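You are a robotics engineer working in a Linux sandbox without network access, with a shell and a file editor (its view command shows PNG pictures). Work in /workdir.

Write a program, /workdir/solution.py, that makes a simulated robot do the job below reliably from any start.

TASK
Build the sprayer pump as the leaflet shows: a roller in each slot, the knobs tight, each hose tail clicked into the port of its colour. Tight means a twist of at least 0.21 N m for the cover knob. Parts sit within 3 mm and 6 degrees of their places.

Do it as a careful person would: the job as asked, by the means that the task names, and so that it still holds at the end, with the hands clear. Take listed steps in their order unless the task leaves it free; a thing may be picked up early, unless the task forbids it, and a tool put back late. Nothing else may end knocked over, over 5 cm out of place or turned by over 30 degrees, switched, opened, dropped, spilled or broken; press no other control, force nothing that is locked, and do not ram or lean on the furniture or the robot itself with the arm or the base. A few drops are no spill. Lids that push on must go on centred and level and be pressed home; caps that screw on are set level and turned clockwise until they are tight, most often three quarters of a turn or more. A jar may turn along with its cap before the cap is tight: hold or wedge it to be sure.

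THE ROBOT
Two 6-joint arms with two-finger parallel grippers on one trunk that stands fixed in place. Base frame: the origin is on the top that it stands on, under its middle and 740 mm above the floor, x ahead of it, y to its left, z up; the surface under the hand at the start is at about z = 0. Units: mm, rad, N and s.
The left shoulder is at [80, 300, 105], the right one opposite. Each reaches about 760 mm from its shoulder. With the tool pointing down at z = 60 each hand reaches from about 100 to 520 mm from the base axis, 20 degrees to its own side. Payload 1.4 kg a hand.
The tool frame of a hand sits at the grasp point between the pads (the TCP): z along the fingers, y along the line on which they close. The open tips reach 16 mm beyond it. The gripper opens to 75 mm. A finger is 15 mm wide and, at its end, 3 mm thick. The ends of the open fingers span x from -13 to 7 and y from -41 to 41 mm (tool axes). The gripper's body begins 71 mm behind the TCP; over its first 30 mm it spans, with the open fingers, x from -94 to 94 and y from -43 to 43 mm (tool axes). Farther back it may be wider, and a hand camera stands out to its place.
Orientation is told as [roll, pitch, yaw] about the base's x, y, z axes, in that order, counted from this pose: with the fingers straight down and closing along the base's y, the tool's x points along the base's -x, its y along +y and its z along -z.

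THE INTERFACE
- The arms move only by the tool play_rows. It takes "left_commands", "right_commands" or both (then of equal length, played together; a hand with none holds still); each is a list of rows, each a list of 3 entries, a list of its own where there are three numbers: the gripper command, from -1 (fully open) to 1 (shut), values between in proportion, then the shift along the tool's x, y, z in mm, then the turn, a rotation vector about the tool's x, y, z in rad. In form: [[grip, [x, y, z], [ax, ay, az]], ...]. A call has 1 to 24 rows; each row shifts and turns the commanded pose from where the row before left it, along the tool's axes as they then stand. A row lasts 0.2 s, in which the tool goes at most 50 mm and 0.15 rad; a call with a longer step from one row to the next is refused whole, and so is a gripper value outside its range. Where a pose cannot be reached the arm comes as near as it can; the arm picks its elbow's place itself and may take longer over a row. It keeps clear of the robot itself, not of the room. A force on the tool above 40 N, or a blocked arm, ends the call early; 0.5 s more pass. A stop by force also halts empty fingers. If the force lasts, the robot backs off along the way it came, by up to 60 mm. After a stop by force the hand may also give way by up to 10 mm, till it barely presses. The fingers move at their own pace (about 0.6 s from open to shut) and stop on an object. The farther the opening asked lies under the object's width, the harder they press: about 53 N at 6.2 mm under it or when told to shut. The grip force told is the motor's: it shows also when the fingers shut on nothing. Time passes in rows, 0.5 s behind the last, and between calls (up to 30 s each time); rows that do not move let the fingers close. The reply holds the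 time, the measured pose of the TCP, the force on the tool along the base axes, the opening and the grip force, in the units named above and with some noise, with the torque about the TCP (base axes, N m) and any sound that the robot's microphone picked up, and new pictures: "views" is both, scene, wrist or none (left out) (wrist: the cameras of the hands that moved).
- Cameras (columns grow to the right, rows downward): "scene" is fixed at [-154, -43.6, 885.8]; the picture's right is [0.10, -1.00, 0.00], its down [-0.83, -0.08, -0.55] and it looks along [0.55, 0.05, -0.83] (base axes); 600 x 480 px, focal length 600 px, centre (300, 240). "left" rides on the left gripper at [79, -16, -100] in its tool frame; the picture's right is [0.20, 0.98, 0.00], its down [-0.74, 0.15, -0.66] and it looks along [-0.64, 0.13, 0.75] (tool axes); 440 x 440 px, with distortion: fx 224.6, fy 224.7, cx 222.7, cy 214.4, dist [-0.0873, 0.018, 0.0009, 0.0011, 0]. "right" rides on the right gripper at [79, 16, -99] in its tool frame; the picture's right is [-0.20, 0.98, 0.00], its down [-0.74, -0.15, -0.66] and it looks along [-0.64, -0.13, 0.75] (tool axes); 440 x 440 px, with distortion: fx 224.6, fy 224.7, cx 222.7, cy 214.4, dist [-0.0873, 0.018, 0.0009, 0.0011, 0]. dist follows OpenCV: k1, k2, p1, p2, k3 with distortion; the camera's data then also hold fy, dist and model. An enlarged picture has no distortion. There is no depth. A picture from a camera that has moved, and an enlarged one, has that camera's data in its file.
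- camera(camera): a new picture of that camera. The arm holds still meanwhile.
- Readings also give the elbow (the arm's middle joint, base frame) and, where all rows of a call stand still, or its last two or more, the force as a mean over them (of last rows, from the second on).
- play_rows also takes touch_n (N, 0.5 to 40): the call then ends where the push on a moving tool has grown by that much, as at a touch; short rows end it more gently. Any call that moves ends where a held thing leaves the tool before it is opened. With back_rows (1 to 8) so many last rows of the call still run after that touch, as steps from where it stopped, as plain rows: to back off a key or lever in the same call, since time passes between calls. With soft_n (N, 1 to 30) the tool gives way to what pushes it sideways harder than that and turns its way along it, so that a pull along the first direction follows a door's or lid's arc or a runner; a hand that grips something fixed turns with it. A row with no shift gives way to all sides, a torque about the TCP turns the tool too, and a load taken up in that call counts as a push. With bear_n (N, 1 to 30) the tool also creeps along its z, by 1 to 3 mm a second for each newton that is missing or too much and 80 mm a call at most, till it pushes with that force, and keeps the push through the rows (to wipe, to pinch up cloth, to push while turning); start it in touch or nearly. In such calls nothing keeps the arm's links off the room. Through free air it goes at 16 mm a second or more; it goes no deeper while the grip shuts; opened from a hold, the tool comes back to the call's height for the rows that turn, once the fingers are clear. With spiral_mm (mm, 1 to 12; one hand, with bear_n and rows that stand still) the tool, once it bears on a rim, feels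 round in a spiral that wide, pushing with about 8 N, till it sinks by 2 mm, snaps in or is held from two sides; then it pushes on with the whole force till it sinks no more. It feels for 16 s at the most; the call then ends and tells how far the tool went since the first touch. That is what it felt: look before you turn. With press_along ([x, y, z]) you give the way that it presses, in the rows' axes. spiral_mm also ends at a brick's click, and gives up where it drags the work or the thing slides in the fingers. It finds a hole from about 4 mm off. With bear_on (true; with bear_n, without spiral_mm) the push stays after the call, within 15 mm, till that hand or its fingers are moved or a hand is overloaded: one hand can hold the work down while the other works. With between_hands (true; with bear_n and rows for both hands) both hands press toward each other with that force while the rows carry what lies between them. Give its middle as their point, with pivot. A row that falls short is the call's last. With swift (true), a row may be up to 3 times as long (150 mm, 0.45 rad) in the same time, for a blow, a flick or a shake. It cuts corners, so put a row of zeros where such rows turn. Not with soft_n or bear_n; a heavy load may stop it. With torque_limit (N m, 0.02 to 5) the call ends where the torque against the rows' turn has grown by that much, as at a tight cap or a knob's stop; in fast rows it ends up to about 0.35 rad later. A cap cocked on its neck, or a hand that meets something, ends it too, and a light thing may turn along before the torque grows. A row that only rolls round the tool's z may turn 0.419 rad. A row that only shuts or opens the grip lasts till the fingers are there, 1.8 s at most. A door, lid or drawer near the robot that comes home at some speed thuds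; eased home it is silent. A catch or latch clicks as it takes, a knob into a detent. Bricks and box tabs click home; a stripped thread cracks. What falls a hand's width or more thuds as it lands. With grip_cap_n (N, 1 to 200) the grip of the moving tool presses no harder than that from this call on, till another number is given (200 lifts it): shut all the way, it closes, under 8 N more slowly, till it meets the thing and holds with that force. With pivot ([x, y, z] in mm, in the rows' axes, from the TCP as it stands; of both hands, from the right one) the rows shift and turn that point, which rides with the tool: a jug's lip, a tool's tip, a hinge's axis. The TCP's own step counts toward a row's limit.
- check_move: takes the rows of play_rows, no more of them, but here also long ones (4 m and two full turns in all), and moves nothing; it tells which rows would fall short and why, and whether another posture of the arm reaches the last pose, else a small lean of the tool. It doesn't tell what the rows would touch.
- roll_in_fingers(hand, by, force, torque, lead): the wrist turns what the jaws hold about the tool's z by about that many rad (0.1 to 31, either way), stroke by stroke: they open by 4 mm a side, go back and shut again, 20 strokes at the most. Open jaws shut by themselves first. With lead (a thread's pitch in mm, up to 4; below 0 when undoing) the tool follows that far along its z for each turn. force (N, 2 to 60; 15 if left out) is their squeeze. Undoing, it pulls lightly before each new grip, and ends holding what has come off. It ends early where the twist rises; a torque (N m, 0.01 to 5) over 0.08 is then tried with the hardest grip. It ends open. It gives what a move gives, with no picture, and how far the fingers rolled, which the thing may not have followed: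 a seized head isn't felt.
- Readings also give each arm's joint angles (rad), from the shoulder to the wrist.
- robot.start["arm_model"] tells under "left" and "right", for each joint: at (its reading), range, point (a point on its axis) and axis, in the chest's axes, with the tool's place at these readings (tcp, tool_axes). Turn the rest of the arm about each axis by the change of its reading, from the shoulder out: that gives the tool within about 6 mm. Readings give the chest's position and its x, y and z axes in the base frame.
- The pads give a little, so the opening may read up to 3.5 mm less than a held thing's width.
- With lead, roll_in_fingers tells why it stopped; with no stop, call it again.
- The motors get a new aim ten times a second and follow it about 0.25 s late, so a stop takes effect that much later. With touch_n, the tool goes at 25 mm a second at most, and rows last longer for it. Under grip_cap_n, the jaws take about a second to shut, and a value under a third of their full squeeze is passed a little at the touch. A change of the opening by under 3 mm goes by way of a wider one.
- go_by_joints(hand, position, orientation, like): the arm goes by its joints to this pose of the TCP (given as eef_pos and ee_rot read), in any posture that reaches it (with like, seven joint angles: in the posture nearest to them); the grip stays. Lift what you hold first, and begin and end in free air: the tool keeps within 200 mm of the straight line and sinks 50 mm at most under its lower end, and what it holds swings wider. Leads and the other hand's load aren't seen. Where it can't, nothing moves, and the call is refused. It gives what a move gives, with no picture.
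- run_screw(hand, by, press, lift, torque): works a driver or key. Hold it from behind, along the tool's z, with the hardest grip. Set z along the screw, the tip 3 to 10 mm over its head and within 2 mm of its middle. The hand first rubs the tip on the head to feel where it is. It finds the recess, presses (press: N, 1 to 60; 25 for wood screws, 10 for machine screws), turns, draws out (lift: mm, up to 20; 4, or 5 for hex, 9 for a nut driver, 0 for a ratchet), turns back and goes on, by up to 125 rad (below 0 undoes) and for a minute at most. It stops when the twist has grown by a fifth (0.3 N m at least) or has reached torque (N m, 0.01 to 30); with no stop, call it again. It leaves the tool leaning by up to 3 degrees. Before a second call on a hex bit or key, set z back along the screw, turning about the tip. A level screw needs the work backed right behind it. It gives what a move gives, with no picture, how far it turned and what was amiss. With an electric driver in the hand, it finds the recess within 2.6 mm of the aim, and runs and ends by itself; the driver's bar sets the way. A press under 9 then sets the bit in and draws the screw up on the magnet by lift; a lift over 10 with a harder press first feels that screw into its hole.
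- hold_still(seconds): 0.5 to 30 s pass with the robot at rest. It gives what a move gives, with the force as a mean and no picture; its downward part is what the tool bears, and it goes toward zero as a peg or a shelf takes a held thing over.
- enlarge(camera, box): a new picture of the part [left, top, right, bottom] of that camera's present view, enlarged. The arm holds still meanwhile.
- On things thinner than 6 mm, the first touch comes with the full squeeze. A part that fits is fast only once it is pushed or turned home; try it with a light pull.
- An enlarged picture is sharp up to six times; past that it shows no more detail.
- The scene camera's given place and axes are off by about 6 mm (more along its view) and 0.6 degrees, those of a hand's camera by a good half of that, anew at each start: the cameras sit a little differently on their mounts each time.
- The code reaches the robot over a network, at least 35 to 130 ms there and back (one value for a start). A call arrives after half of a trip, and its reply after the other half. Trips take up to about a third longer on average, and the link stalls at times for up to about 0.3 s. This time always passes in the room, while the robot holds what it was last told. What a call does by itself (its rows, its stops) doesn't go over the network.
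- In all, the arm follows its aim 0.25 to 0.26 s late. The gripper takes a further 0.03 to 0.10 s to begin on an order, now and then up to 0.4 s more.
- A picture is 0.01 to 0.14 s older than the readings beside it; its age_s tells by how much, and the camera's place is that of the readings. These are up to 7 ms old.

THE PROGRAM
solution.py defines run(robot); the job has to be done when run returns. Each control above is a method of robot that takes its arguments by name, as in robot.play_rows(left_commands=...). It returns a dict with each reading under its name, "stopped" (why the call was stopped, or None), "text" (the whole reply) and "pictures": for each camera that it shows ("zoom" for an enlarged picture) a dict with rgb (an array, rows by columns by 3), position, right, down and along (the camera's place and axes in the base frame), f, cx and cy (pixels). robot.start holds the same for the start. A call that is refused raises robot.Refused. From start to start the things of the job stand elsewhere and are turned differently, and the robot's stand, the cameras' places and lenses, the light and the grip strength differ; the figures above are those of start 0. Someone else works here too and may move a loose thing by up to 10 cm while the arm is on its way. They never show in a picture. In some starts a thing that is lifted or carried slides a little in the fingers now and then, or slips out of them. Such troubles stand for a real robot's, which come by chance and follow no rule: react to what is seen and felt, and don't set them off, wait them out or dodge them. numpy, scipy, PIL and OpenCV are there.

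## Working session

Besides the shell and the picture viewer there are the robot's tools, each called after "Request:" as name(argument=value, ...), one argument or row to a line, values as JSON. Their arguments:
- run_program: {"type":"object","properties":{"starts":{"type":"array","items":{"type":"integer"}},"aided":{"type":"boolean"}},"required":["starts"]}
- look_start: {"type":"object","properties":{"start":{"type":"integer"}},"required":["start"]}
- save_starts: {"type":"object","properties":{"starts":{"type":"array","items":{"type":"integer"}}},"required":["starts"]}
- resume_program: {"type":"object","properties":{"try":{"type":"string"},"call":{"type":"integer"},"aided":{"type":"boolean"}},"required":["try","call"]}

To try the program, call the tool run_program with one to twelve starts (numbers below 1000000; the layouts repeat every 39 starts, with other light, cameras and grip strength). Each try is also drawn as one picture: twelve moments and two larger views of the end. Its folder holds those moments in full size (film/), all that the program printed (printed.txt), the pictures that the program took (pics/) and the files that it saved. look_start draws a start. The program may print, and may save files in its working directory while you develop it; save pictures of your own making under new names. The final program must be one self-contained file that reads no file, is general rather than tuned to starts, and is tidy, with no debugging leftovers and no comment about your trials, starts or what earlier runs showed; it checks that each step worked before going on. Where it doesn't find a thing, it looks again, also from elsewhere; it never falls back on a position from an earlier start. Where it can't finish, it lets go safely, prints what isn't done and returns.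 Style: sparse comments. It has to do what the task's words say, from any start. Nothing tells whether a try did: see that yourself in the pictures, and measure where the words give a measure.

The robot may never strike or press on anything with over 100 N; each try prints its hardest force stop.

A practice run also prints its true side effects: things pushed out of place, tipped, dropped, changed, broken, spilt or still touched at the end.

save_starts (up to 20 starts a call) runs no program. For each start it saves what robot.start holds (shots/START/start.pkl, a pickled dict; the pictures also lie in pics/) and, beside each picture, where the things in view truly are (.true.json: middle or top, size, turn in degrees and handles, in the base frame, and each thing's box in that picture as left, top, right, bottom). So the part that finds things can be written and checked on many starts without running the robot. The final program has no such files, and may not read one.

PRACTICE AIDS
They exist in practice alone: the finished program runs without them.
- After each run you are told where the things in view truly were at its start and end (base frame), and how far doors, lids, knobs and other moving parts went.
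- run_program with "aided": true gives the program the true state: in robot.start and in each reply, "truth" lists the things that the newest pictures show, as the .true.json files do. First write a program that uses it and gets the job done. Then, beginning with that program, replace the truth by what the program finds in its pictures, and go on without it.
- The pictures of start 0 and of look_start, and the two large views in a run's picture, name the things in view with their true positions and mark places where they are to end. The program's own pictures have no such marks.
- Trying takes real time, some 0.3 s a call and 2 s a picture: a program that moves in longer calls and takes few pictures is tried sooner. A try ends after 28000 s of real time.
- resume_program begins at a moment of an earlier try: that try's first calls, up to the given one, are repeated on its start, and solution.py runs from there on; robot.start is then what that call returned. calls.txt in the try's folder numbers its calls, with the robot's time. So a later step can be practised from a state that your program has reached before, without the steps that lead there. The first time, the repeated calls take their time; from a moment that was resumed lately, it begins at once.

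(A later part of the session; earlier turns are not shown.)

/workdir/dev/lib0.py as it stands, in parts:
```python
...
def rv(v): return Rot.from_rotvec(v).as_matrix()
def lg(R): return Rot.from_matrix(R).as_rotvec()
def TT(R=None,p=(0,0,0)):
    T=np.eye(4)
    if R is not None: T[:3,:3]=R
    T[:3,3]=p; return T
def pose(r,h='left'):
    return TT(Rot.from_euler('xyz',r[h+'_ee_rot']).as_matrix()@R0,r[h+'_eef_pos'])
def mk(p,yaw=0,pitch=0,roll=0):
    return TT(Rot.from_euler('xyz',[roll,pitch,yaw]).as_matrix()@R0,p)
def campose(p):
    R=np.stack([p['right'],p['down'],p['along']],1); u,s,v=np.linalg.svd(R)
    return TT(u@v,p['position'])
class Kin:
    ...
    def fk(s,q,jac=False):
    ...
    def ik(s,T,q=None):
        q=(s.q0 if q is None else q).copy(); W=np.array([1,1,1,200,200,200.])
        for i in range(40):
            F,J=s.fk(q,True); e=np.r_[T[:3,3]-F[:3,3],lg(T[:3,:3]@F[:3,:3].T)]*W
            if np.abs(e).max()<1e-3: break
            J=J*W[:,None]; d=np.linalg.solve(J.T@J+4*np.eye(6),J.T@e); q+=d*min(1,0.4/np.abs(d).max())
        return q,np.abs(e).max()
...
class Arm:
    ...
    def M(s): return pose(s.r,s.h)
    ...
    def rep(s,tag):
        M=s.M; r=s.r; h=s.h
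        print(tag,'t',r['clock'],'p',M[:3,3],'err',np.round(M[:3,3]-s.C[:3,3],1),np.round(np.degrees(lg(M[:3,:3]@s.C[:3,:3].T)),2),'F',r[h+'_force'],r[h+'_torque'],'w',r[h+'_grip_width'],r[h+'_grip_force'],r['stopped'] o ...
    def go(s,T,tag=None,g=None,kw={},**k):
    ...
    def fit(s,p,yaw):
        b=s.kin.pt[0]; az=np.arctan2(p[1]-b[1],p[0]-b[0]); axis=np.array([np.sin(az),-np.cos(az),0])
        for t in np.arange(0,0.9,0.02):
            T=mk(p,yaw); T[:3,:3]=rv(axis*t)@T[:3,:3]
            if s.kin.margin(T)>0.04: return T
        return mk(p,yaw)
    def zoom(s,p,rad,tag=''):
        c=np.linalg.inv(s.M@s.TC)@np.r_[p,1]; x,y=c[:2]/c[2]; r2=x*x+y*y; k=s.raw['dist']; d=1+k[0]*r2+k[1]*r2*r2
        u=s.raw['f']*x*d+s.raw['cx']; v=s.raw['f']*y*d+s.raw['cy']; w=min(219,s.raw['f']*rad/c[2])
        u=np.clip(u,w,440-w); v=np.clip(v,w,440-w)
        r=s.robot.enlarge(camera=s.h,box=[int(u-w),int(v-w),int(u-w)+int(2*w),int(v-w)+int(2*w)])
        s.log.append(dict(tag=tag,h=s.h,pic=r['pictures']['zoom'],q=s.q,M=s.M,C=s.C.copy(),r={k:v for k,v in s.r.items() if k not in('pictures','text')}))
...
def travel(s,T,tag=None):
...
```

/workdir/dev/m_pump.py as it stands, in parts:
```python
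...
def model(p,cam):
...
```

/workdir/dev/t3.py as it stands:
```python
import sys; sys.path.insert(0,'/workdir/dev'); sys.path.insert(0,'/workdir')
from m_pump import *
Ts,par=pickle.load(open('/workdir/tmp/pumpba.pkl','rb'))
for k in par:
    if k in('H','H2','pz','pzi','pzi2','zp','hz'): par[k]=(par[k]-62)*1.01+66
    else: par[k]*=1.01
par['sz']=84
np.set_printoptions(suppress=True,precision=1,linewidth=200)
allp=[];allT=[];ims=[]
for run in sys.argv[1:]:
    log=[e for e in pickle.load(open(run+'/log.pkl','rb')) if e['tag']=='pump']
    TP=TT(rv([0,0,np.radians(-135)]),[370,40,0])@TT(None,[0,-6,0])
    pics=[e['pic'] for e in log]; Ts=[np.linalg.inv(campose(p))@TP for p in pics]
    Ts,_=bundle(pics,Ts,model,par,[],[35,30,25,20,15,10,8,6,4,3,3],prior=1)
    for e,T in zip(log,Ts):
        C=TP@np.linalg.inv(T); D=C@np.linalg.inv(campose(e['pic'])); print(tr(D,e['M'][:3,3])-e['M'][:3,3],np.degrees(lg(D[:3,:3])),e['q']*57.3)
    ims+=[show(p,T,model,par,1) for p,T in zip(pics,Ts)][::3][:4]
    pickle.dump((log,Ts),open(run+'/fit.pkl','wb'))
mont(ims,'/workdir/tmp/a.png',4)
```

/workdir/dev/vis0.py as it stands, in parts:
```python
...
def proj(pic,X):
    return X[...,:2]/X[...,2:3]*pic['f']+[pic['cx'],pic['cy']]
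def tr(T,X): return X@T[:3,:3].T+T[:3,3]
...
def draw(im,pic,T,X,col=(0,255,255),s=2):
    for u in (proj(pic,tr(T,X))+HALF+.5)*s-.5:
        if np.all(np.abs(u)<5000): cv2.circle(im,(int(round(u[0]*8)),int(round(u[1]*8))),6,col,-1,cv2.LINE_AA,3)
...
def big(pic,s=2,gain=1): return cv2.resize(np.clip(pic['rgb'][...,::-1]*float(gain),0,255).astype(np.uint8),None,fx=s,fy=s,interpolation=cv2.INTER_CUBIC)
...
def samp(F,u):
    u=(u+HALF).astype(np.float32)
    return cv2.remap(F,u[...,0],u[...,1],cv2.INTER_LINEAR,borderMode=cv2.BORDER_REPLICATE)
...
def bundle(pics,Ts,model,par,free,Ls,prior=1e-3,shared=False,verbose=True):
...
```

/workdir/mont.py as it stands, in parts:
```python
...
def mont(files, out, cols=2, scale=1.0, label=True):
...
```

View /workdir/tmp/a.png

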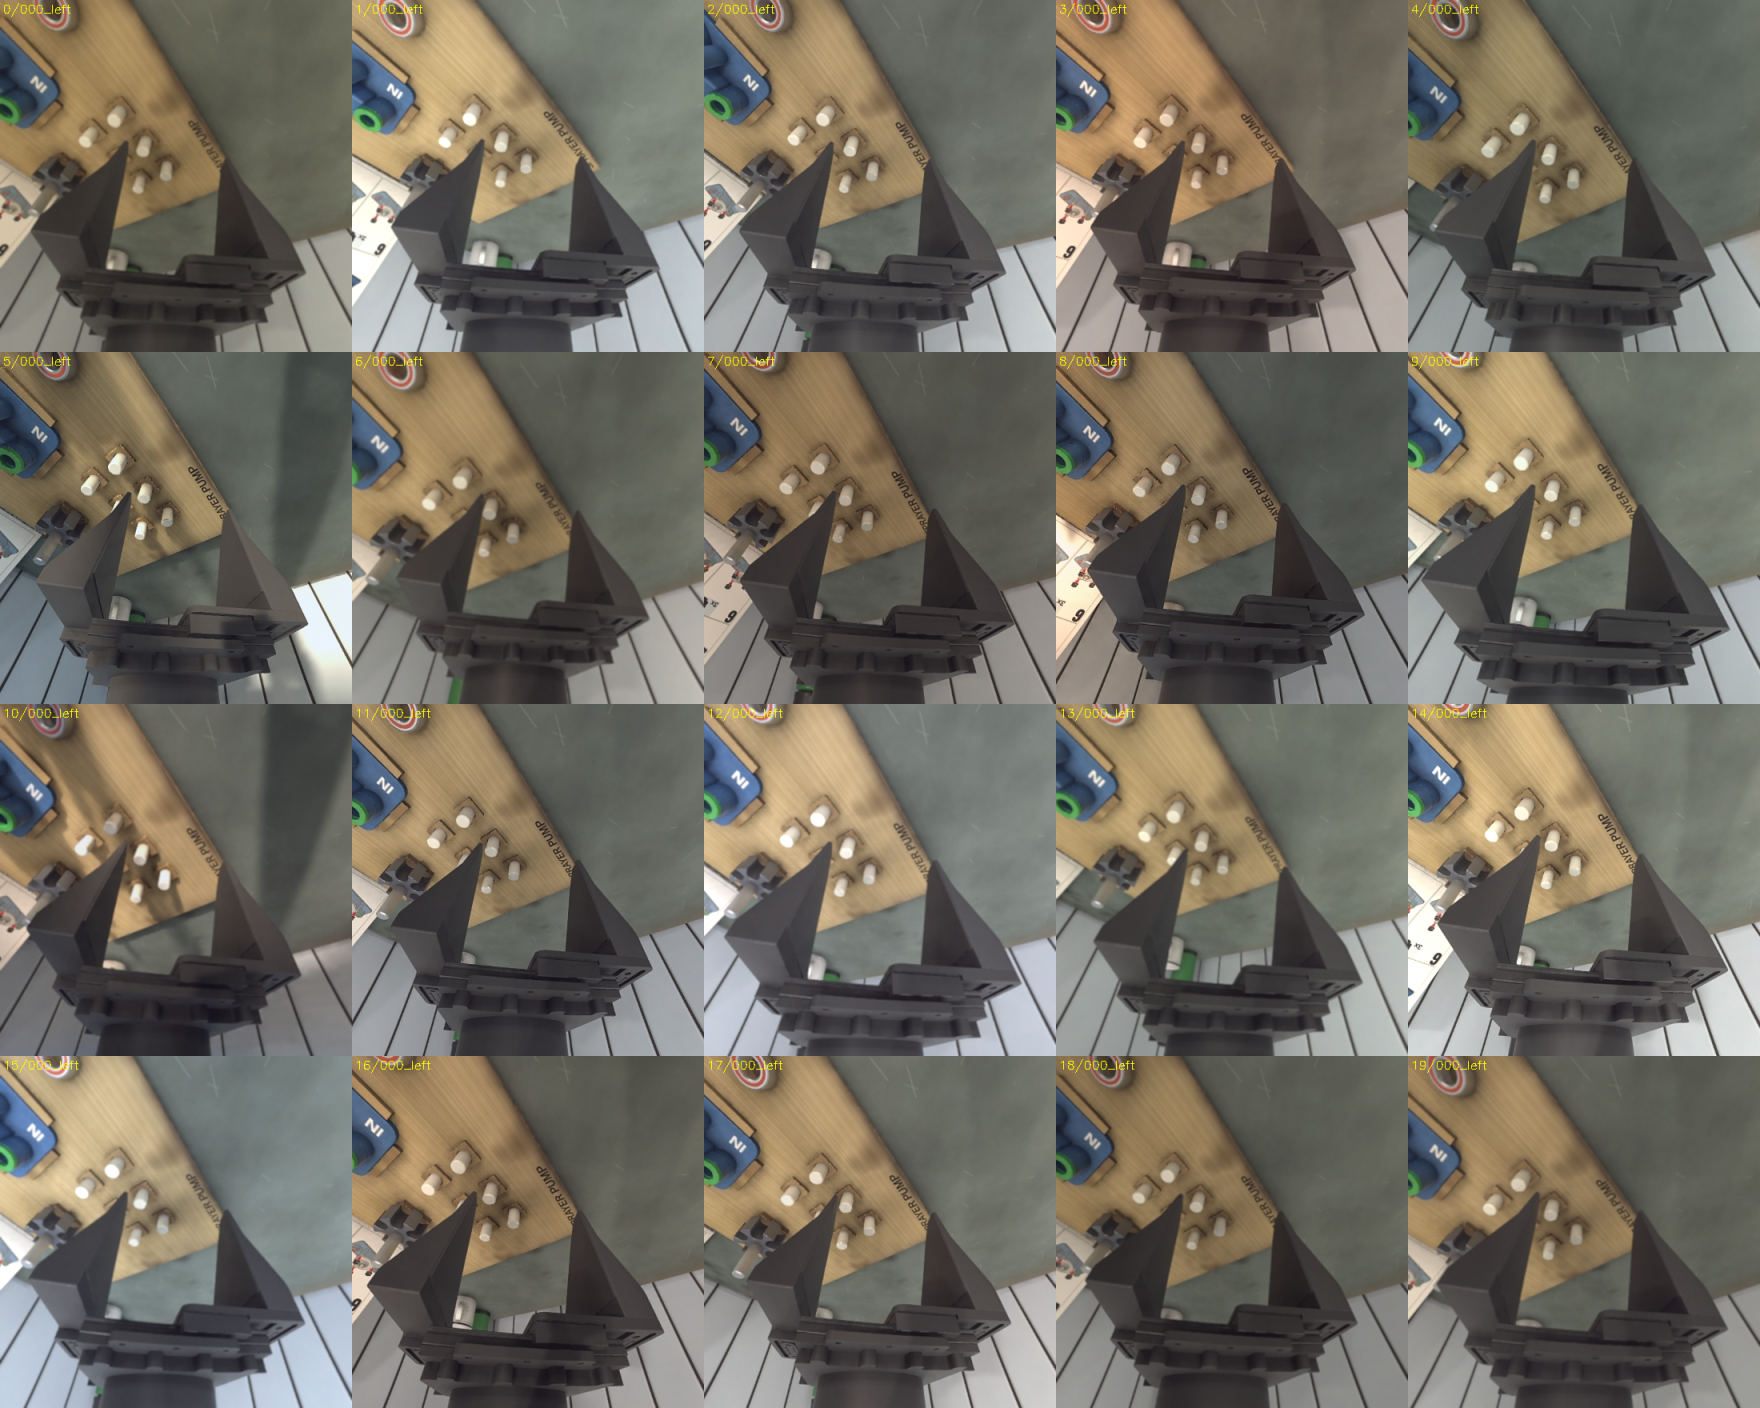

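```bash
cd /workdir; cat >> dev/vis0.py <<'EOF'
def coarse(pic,CW,P,model,par,rad,step,yaws,d=2.0):
    """CW camera-from-world, P pose guess; returns best-first list"""
    Lg=np.log(cv2.GaussianBlur(pic['rgb'].astype(np.float32),(0,0),1.2)+8); g=np.arange(-rad,rad+.1,step); G=np.stack(np.meshgrid(g,g,[0.]),-1).reshape(-1,3); out=[]
    for a in yaws:
        Q=P@TT(rv([0,0,a])); T=CW@Q; e=model(par,np.linalg.inv(T)[:3,3]); k=(e.th<1e8)&(np.abs(e.W).sum(1)>0); k&=np.arange(len(k))%2==0
        sh=(G@CW[:3,:3].T)[:,None].astype(np.float32)
        v=[samp(Lg,proj(pic,tr(T,e.X[k]+s*d*e.O[k]).astype(np.float32)[None]+sh)) for s in(-1,1)]
        S=np.clip(((v[0]-v[1])*e.W[k]).sum(2)/(2*e.th[k]),-.3,1).mean(1); i=S.argmax(); out.append((S[i],TT(None,G[i])@Q))
    return sorted(out,key=lambda x:-x[0])
EOF
python3 - <<'EOF'
s=open('/workdir/dev/t3.py').read()
s=s.replace("""Ts=[np.linalg.inv(campose(p))@TP for p in pics]
    Ts,_=bundle(pics,Ts,model,par,[],[35,30,25,20,15,10,8,6,4,3,3],prior=1)""","""Ts=[np.linalg.inv(campose(p))@coarse(p,np.linalg.inv(campose(p)),TP,model,par,40,2.5,np.arange(-4,5)*.05,2.5)[0][1] for p in pics]
    Ts,_=bundle(pics,Ts,model,par,[],[12,10,10,8,6,4,3,3],prior=1)""")
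open('/workdir/dev/t3.py','w').write(s)
EOF
time python3 dev/t3.py $(ls -d runs/006*) | grep -v "^{"
```

```text
bore:1147/-0.02/0.16 outer:244/-0.01/0.22 po:439/0.01/0.17 pi:273/-0.11/0.19 pi2:229/-0.22/0.35 end:212/0.01/0.18 side:400/0.01/0.19 hole:377/-0.07/0.28 stud:369/0.20/0.37 studtop:226/0.30/0.52 post:62/0.93/1.02
[ -0.9 -14.7   1.1] [-2.4 -2.6 -6. ] [40.2 31.5 62.6 84.3 89.6  0.7]
[ -1.2 -14.8   2.1] [-2.1 -2.9 -6.1] [40.3 36.1 52.4 85.5 89.6  0.5]
[ -2.1 -14.2   0.5] [-2.4 -2.5 -6.2] [38.8 32.6 63.1 85.  89.9 37.9]
[ -3.7 -15.4   2.3] [-2.4 -2.6 -6.1] [37.8 30.2 65.6 84.9 89.9 77.2]
[  1.3 -14.8   0.4] [-2.5 -2.3 -5.7] [ 41.2  32.1  63.6  84.9  90.  -38.5]
[  0.6 -18.    1.7] [-2.5 -2.3 -5.9] [ 41.9  29.9  65.8  84.6  90.  -83.5]
[ -1.7 -15.1   0.4] [-2.5 -2.8 -6.1] [39.7 17.8 76.2 85.3 89.9 -1.3]
[ -4.6 -16.5   3.8] [-2.4 -2.6 -5.9] [50.3 20.5 69.6 85.6 89.3 78.3]
[  2.2 -14.6   5.6] [-1.3 -3.1 -6.1] [ 26.4  25.6  63.9  84.5  91.  -99. ]
[  2.2 -14.9   6. ] [-1.5 -3.2 -6.1] [  25.6   34.7   53.3   87.1   90.7 -113.1]
[  1.3 -12.9   3.6] [-1.8 -3.4 -5.8] [ 30.2   8.   87.5  77.8  90.7 -52.6]
[ -1.7 -13.9   6. ] [-0.7 -3.7 -5.8] [42.2 10.8 72.6 75.8 92.4  4.3]
[ -0.9 -14.4   2.6] [-1.9 -2.8 -6. ] [41.1 27.2 69.9 77.2 91.6  4.9]
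bore:1140/-0.03/0.14 outer:253/-0.07/0.17 po:461/-0.01/0.17 pi:292/-0.20/0.26 pi2:256/-0.05/0.32 end:227/0.02/0.14 side:408/-0.03/0.18 hole:363/-0.10/0.27 stud:380/0.18/0.33 studtop:221/0.34/0.50 post:59/0.47/0.93
[-1.7  1.7 -1.7] [-1.5  2.2  0.7] [39.9 31.8 62.4 84.3 89.6  0.4]
[-1.7  2.5 -2.4] [-1.3  2.2  0.4] [39.8 35.6 53.3 85.  89.6  0.3]
[-2.6  0.3 -0.7] [-1.   2.2  0.4] [38.7 32.3 63.4 84.9 90.  37.7]
[-1.5 -1.4 -0.9] [-0.9  2.1  0.4] [37.8 30.3 65.5 84.8 90.  77.1]
[-0.4  5.5 -3.7] [-1.3  2.4  1.2] [ 41.1  32.3  63.1  85.2  90.  -38.6]
[ 1.6  5.4 -5. ] [-1.   2.8  1. ] [ 41.9  30.2  65.4  85.1  90.1 -83.4]
[-3.4  1.2 -1.5] [-1.4  2.1  0.2] [40.  17.6 76.1 85.4 90.  -1.1]
[-1.6  0.3 -1.7] [-0.1  2.2  0.5] [50.3 20.7 69.8 85.5 89.3 78.1]
[ 1.9  2.4 -4.6] [-1.9  2.5  0.5] [ 26.6  25.3  64.3  84.3  91.2 -98.8]
[ 3.3  2.1 -3.8] [-2.   2.3  0.7] [  25.5   34.1   54.2   86.7   90.6 -113.4]
[-0.9  3.5 -3.5] [-2.1  2.1  0.2] [ 30.2   7.7  87.9  78.   90.6 -52.9]
[-3.   2.3 -3.7] [-0.9  2.2 -0.7] [42.2 11.3 71.5 76.6 92.4  4.5]
[-2.5  2.6 -2.4] [-1.   2.2  0.3] [41.3 27.  70.2 77.1 91.8  4.6]
bore:1131/-0.05/0.17 outer:243/-0.09/0.18 po:455/0.02/0.16 pi:296/-0.18/0.29 pi2:251/-0.05/0.31 end:248/0.02/0.18 side:407/-0.01/0.16 hole:381/-0.08/0.28 stud:373/0.16/0.29 studtop:224/0.17/0.52 post:63/0.77/0.97
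[ -3.5 -10.   -1.1] [-0.1 -3.6 -3.1] [39.9 31.6 62.7 84.1 89.6  0.5]
[-3.3 -9.9 -0.5] [ 0.1 -3.5 -2.9] [40.  34.9 54.5 84.5 89.8  0.4]
[ -6.  -10.5  -2.2] [-0.3 -3.3 -3.4] [38.7 32.3 63.3 84.8 90.  38.1]
[ -7.3 -13.   -1.5] [-0.5 -3.4 -3.3] [38.  30.4 65.3 84.6 90.  77.5]
[ -0.  -10.1  -0.4] [-0.  -3.8 -2.9] [ 41.   32.3  63.3  85.   90.1 -38.5]
[  0.7 -13.6   1.7] [-0.4 -3.9 -3. ] [ 41.9  29.6  66.3  84.5  90.1 -83.4]
[-3.4 -9.9 -1.1] [-0.2 -3.7 -3.4] [40.  17.6 76.2 85.1 89.9 -1.1]
[ -9.3 -13.7  -1.4] [-0.9 -3.4 -3.1] [50.3 20.8 69.5 85.4 89.1 78.2]
[  3.  -11.9   6.6] [ 0.6 -4.2 -3.1] [ 26.3  25.2  64.1  84.4  90.9 -99.2]
[  2.4 -12.9   7. ] [ 0.5 -4.3 -3.1] [  25.3   34.6   53.2   87.3   90.4 -113.3]
[ 1.2 -7.4  4. ] [ 0.3 -4.3 -2.8] [ 30.1   7.8  87.7  77.9  90.5 -53. ]
[ -4.8 -10.2   3.1] [ 0.4 -3.8 -2.6] [42.2 11.2 71.6 76.3 92.2  4.5]
[ -4.1 -10.2   0.1] [ 0.1 -3.7 -3.1] [41.3 26.7 70.6 77.2 91.7  4.9]
bore:1140/-0.01/0.15 outer:247/-0.12/0.28 po:460/-0.03/0.18 pi:310/-0.14/0.22 pi2:253/0.05/0.33 end:215/-0.02/0.17 side:418/-0.02/0.22 hole:373/-0.08/0.31 stud:370/0.02/0.30 studtop:222/0.30/0.47 post:65/0.30/0.56
[ 5.3  4.  -3.2] [ 2.4  1.7 -1.5] [39.9 31.6 62.5 84.1 89.7  0.4]
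[ 5.7  4.1 -4.4] [ 2.5  1.6 -1.5] [40.  36.2 52.5 85.3 89.7  0.3]
[ 3.6  4.3 -4.4] [ 2.3  2.  -2. ] [38.7 32.6 63.  84.9 90.  37.9]
[ 1.6  4.2 -5.5] [ 2.1  2.  -1.8] [38.  30.  66.  84.4 90.  77.4]
[ 6.7  3.6 -3.8] [ 2.6  1.5 -1.3] [ 41.1  32.4  63.   84.9  90.  -38.4]
[ 5.8  1.8 -4.8] [ 2.4  1.3 -1.5] [ 41.8  30.   65.9  84.7  90.  -83.4]
[ 5.1  3.6 -3.1] [ 2.4  1.7 -1.9] [39.8 18.1 75.7 85.6 90.  -1.1]
[ 4.9  6.2 -6.8] [ 2.8  1.2 -1.6] [50.4 20.6 69.9 85.2 89.3 78.4]
[ 3.5 -1.3 -5.4] [ 2.   1.9 -1.5] [ 26.5  25.3  64.3  84.2  91.  -98.8]
[ 4.1 -2.5 -5.7] [ 1.9  1.9 -1.4] [  25.6   34.4   53.5   86.4   90.6 -113.2]
[ 4.6  2.2 -3.8] [ 2.   1.8 -1.6] [ 30.2   7.5  88.2  78.2  90.7 -52.8]
[ 5.2  4.6 -6.3] [ 3.   1.4 -1.6] [42.5 11.  71.8 76.4 92.6  4.5]
[ 5.1  4.2 -3.7] [ 2.7  1.5 -1.7] [41.3 27.  70.  77.5 91.7  4.8]
real	0m46.542s
user	0m41.001s
sys	0m3.097s
```

```bash
cd /workdir; cat > dev/t4.py <<'EOF'
import sys; sys.path.insert(0,'/workdir/dev'); sys.path.insert(0,'/workdir')
from vis0 import *
np.set_printoptions(suppress=True,precision=2,linewidth=200)
for run in sys.argv[1:]:
    s=int(run.split('start')[1]); st=pickle.load(open(f'shots/{s}/start.pkl','rb')); K=Kin(st,'left')
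    log,Ts=pickle.load(open(run+'/fit.pkl','rb'))
    TC=np.linalg.inv(pose(st))@campose(st['pictures']['left'])
    Ms=[campose(e['pic'])@np.linalg.inv(TC) for e in log]; qs=[K.ik(M,e['q'])[0] for M,e in zip(Ms,log)]
    qm=np.mean(qs,0)
    sg=[np.tanh((K.ik(e['C'],q)[0]-q)/0.003) for e,q in zip(log,qs)]
    TP0=TT(rv([0,0,np.radians(-135)]),[370,40,0])@TT(None,[0,-6,0])
    for mode in ('off','off+gain','off+gain+back','off+gain+free'):
        def res(x,show=False):
            out=[]
            TP=TP0@TT(rv([0,0,x[15]*.01]),x[12:15]*('free' in mode))
            for q,T,b in zip(qs,Ts,sg):
                qq=q+x[:6]*.01+('gain' in mode)*x[16:22]*.01*(q-qm)+('back' in mode)*x[22:28]*.01*b
                F=K.fk(qq); Tc=F@TC@TT(rv(x[9:12]*.01),x[6:9])
                D=TP@np.linalg.inv(T)@np.linalg.inv(Tc); p=tr(TP,np.array([0,0,60.]))
                out.append(np.r_[tr(D,p)-p,np.degrees(lg(D[:3,:3]))])
            if show: return np.array(out)
            return np.r_[(np.array(out)*[3,3,3,6,6,6]).ravel(),x*np.r_[[.1]*6,[.25]*3,[1]*3,[.1]*4,[.3]*6,[1]*6]]
        x=least_squares(res,np.zeros(28)).x; r=res(x,1)
        print(run,mode,'rms',r.std(0),'\n    dq',np.degrees(x[:6]*.01),'he',x[6:9],np.degrees(x[9:12]*.01),'P',x[12:16],'gain',x[16:22],'back',np.degrees(x[22:]*.01))
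EOF
python3 dev/t4.py runs/006*
```

```text
runs/006_start1 off rms [0.47 0.56 0.98 0.13 0.14 0.13] 
    dq [ 1.73 -0.8  -0.65 -1.84 -0.52 -6.  ] he [-2.12 -5.25  2.38] [-0.21 -0.09  0.14] P [ 0.    0.    0.   -3.31] gain [0. 0. 0. 0. 0. 0.] back [0. 0. 0. 0. 0. 0.]
runs/006_start1 off+gain rms [0.43 0.44 0.48 0.13 0.1  0.14] 
    dq [ 1.72 -1.11  0.17 -2.47 -0.53 -5.97] he [-2.1  -3.71  1.44] [-0.14 -0.09  0.13] P [ 0.    0.   -0.   -3.25] gain [ 0.37  1.58 -0.31 -1.69  0.86 -0.01] back [0. 0. 0. 0. 0. 0.]
runs/006_start1 off+gain+back rms [0.39 0.34 0.4  0.12 0.1  0.13] 
    dq [ 1.71 -1.08  0.26 -2.57 -0.56 -6.15] he [-2.   -3.39  1.03] [-0.17 -0.07  0.15] P [-0.    0.   -0.   -3.45] gain [ 0.18  1.39 -0.47 -2.08 -4.55  0.12] back [-0.02 -0.06 -0.04 -0.03 -0.12 -0.15]
runs/006_start1 off+gain+free rms [0.42 0.45 0.45 0.12 0.1  0.12] 
    dq [ 1.53 -0.09 -0.77 -2.58 -0.52 -5.96] he [-2.05 -1.46 -1.1 ] [-0.13 -0.09  0.12] P [-1.74  3.83  0.98 -2.88] gain [-0.51  0.83  0.16 -0.62  1.48 -0.09] back [0. 0. 0. 0. 0. 0.]
runs/006_start2 off rms [0.76 0.94 0.47 0.18 0.11 0.28] 
    dq [-1.19  0.85  1.44 -1.   -2.52  0.43] he [ 0.17  2.66 -8.63] [-0.45 -0.   -0.  ] P [0.   0.   0.   1.78] gain [0. 0. 0. 0. 0. 0.] back [0. 0. 0. 0. 0. 0.]
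runs/006_start2 off+gain rms [0.59 0.76 0.5  0.18 0.12 0.22] 
    dq [-1.24  1.1   0.07  0.13 -2.53  0.32] he [ 0.03 -0.5  -5.77] [-0.44 -0.01  0.  ] P [-0.    0.    0.    1.64] gain [-1.68  0.12  0.72  0.28 -0.94 -0.4 ] back [0. 0. 0. 0. 0. 0.]
runs/006_start2 off+gain+back rms [0.45 0.54 0.43 0.17 0.15 0.18] 
    dq [-1.26  1.3  -0.46  0.52 -2.53  0.12] he [ 0.23 -1.7  -5.29] [-0.51 -0.    0.  ] P [ 0.   -0.   -0.    1.34] gain [-1.71 -0.43  0.31 -2.14 -2.03 -0.38] back [-0.2  -0.04  0.03 -0.1  -0.18 -0.11]
runs/006_start2 off+gain+free rms [0.53 0.77 0.51 0.18 0.11 0.23] 
    dq [-1.16  0.17  0.31  0.82 -2.53  0.28] he [ 0.03 -2.33 -3.76] [-0.44 -0.01  0.  ] P [ 1.24 -4.16  2.21  1.44] gain [-0.72  0.99  0.53 -0.19 -1.52 -0.35] back [0. 0. 0. 0. 0. 0.]
runs/006_start3 off rms [0.67 0.66 1.35 0.18 0.17 0.17] 
    dq [ 2.53 -1.12 -0.47 -1.37  1.73 -2.19] he [ 0.51 -8.06  3.53] [0.09 0.26 0.24] P [ 0.    0.    0.   -2.56] gain [0. 0. 0. 0. 0. 0.] back [0. 0. 0. 0. 0. 0.]
runs/006_start3 off+gain rms [0.42 0.47 0.72 0.16 0.15 0.18] 
    dq [ 2.5  -1.66  1.61 -3.07  1.7  -2.29] he [ 0.56 -3.62 -0.22] [0.2  0.28 0.25] P [-0.    0.   -0.   -2.67] gain [ 1.03  1.94 -0.82 -1.7  -3.3  -0.02] back [0. 0. 0. 0. 0. 0.]
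runs/006_start3 off+gain+back rms [0.34 0.41 0.6  0.16 0.15 0.15] 
    dq [ 2.51 -1.61  1.22 -2.7   1.71 -2.3 ] he [ 0.67 -4.6   0.88] [0.15 0.28 0.25] P [ 0.    0.    0.   -2.69] gain [ 1.13  1.6  -0.99 -2.75 -4.35  0.05] back [-0.09 -0.09 -0.02 -0.01 -0.08 -0.07]
runs/006_start3 off+gain+free rms [0.38 0.44 0.68 0.14 0.12 0.15] 
    dq [ 2.24  0.28 -0.02 -3.42  1.71 -2.29] he [ 0.63  0.51 -4.86] [0.22 0.27 0.24] P [-2.22  7.54  0.97 -2.22] gain [-0.69  0.45 -0.03  0.19 -2.35 -0.17] back [0. 0. 0. 0. 0. 0.]
runs/006_start4 off rms [1.15 1.2  1.11 0.12 0.09 0.22] 
    dq [-0.36  2.12  2.35 -1.85  0.58 -1.32] he [  0.77  13.65 -12.97] [0.15 0.18 0.12] P [0.   0.   0.   1.27] gain [0. 0. 0. 0. 0. 0.] back [0. 0. 0. 0. 0. 0.]
runs/006_start4 off+gain rms [0.55 0.51 0.46 0.17 0.19 0.2 ] 
    dq [-0.36  2.76 -0.35  0.3   0.6  -1.45] he [ 0.53  7.52 -8.22] [0.12 0.15 0.12] P [0.   0.   0.   1.01] gain [-3.63 -1.47  1.18  1.89 -0.2  -0.45] back [0. 0. 0. 0. 0. 0.]
runs/006_start4 off+gain+back rms [0.44 0.42 0.42 0.18 0.2  0.2 ] 
    dq [-0.35  2.8  -0.39  0.32  0.56 -1.66] he [ 0.69  7.53 -8.26] [0.07 0.18 0.14] P [-0.    0.    0.    0.67] gain [-3.58 -1.75  0.87  0.48 -4.13 -0.4 ] back [-0.04 -0.06 -0.06 -0.09 -0.1  -0.06]
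runs/006_start4 off+gain+free rms [0.4  0.46 0.44 0.12 0.09 0.17] 
    dq [-0.35  0.19  0.4   2.13  0.59 -1.49] he [ 0.52  1.91 -2.03] [0.1  0.15 0.12] P [  1.42 -11.59   5.05   0.91] gain [-1.02  0.84  0.57  0.26 -1.83 -0.28] back [0. 0. 0. 0. 0. 0.]
```

```bash
cd /workdir; cat > solution.py <<'EOF'
import sys; sys.path.insert(0,'/workdir/dev')
from lib0 import *
def run(robot):
    np.set_printoptions(suppress=True,precision=2,linewidth=200)
    L=Arm(robot,'left'); R=Arm(robot,'right')
    try:
      R.travel(R.fit([250,-250,160],0.3),'R')
      R.travel(mk([250,-130,150],1.2,-0.5),'R')
      for yaw in (0,-0.78,-1.57):
        L.travel(L.fit([290,90,125],yaw),'L')
        for g in (-1,0,1):
          L.go(L.C,g=g,n=4); L.rep('g'); R.zoom(L.M[:3,3]+[0,0,30],75,'R'); R.log[-1]['L']=L.M; R.log[-1]['w']=L.r['left_grip_width']
          L.zoom(L.M[:3,3],55,'L')
    finally:
      pickle.dump(L.log+R.log,open('log.pkl','wb'))
EOF
```

```text
(no output)
```

Request:
run_program(
  starts=[0],
  aided=true,
)

```text
start 0: the program ran to its end; ended at 28 s after 32 calls; force stops 0; side effects: none; picture: runs/007_start0/film.png
truly, at the start (base frame, mm): rotor middle [537.0, 134.0, 60.0], turned -135.0 degrees; roller middle [527.0, 258.0, 30.0], turned -135.0 degrees; roller middle [491.0, 223.0, 30.0], turned -135.0 degrees; roller middle [456.0, 187.0, 30.0], turned -135.0 degrees; roller middle [490.0, 295.0, 30.0], turned -135.0 degrees; roller middle [455.0, 260.0, 30.0], turned -135.0 degrees; roller middle [419.0, 224.0, 30.0], turned -135.0 degrees; pump cover middle [261.0, -140.0, 39.0], turned -135.0 degrees; bearing middle [329.0, 166.0, 24.0], turned -135.0 degrees; cover knob middle [202.0, -4.0, 26.0], turned -135.0 degrees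; cover knob middle [158.0, -47.0, 26.0], turned -135.0 degrees; cover knob middle [114.0, -91.0, 26.0], turned -135.0 degrees; green hose tail middle [279.0, 117.0, 43.0], turned -135.0 degrees; red hose tail middle [237.0, 74.0, 43.0], turned -135.0 degrees; lid middle [315.0, -428.0, 173.0], turned -135.0 degrees; spray can middle [315.0, -428.0, 89.0], turned -135.0 degrees
truly, at the end (base frame, mm): rotor middle [537.0, 134.0, 60.0], turned -135.0 degrees; roller middle [527.0, 258.0, 30.0], turned -135.0 degrees; roller middle [491.0, 223.0, 30.0], turned -135.0 degrees; roller middle [456.0, 187.0, 30.0], turned -135.0 degrees; roller middle [490.0, 295.0, 30.0], turned -135.0 degrees; roller middle [455.0, 260.0, 30.0], turned -135.0 degrees; roller middle [419.0, 224.0, 30.0], turned -135.0 degrees; pump cover middle [261.0, -140.0, 39.0], turned -135.0 degrees; bearing middle [329.0, 166.0, 24.0], turned -135.0 degrees; cover knob middle [202.0, -4.0, 26.0], turned -135.0 degrees; cover knob middle [158.0, -47.0, 26.0], turned -135.0 degrees; cover knob middle [114.0, -91.0, 26.0], turned -135.0 degrees; green hose tail middle [279.0, 117.0, 43.0], turned -135.0 degrees; red hose tail middle [237.0, 74.0, 43.0], turned -135.0 degrees; pump body middle [370.0, 40.0, 49.0], turned -135.0 degrees; sprayer pump board middle [357.0, 53.0, 15.0], turned -135.0 degrees
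R t 1.4 p [ 252.2 -248.   159.1] err [ 2.2  2.  -0.9] [ 0.68 -0.45 -0.68] F [3.2, 0.1, 1.6] [0.06, -0.04, -0.06] w 75.1 0.1  []
R t 4.4 p [ 250.9 -131.5  148.1] err [ 0.9 -1.5 -1.9] [-0.64  0.42 -1.06] F [3.2, 1.9, 3.1] [-0.14, 0.08, -0.11] w 75.1 0.1  []
L t 6.8 p [287.8  89.8 125.6] err [-2.2 -0.2  0.6] [-0.46  0.29 -0.57] F [-4.7, 3.0, -1.6] [-0.02, 0.05, -0.07] w 75.0 0.0  []
g t 8.1 p [288.7  88.7 126.3] err [-1.3 -1.3  1.3] [-0.63  0.17 -0.4 ] F [-4.9, 3.2, -2.6] [-0.02, 0.05, -0.07] w 75.0 0.1  []
g t 9.8 p [289.4  88.2 125.9] err [-0.6 -1.8  0.9] [-0.51  0.17 -0.51] F [-4.9, 3.9, -3.7] [-0.06, 0.01, -0.05] w 38.1 0.1  []
g t 11.4 p [289.5  88.7 125.6] err [-0.5 -1.3  0.6] [-0.34  0.   -0.52] F [2.8, -1.5, 1.4] [-0.03, 0.05, -0.1] w 0.0 40.7  []
L t 13.9 p [290.3  88.3 124.8] err [ 0.3 -1.7 -0.2] [-0.37  0.04  0.8 ] F [-5.1, 5.3, -2.8] [-0.08, 0.01, 0.06] w 0.0 40.6  []
g t 16.3 p [290.7  88.3 124.8] err [ 0.7 -1.7 -0.2] [-0.49  0.07  0.8 ] F [0.2, 0.4, 0.5] [0.0, 0.0, 0.0] w 75.0 0.1  []
g t 18.0 p [290.7  88.4 124.8] err [ 0.7 -1.6 -0.2] [-0.49  0.07  0.8 ] F [0.1, -0.3, 1.0] [0.02, -0.01, -0.01] w 38.0 0.1  []
g t 19.6 p [290.8  88.5 124.8] err [ 0.8 -1.5 -0.2] [-0.53  0.11  0.92] F [-0.5, -0.8, 0.5] [-0.03, 0.01, -0.01] w 0.0 40.9  []
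L t 22.1 p [289.5  90.2 124.4] err [-0.5  0.2 -0.6] [-0.    0.52  0.74] F [5.7, -5.8, 2.2] [0.04, 0.03, 0.06] w 0.0 40.7  []
g t 24.5 p [289.6  90.5 124.1] err [-0.4  0.5 -0.9] [0.05 0.57 0.69] F [1.4, 0.3, 0.2] [0.04, 0.02, -0.04] w 75.2 0.0  []
g t 26.2 p [289.7  90.5 124.1] err [-0.3  0.5 -0.9] [0.05 0.57 0.69] F [0.4, 0.4, -0.1] [-0.02, 0.01, 0.0] w 37.9 0.0  []
g t 27.9 p [289.7  90.5 124.1] err [-0.3  0.5 -0.9] [0.05 0.57 0.69] F [0.8, -0.4, -0.2] [0.0, 0.0, 0.0] w 0.0 40.8  []
```

```bash
cd /workdir; cat > dev/t5.py <<'EOF'
import sys; sys.path.insert(0,'/workdir/dev'); sys.path.insert(0,'/workdir')
from vis0 import *; from mont import mont
log=pickle.load(open(sys.argv[1]+'/log.pkl','rb')); ims=[]
for e in [e for e in log if e['tag']=='R']+log[:3]:
    pic=e['pic']; T=np.linalg.inv(campose(pic))@e.get('L',e['M']); im=big(pic,1,1.6)
    draw(im,pic,T,np.array([[x,0,0] for x in range(-20,21,10)]+[[0,0,z] for z in range(-64,17,16)],float),s=1); ims.append(im)
mont(ims,'/workdir/tmp/a.png',4)
EOF
python3 dev/t5.py runs/$(ls runs | tail -1)
```

```text
(no output)
```

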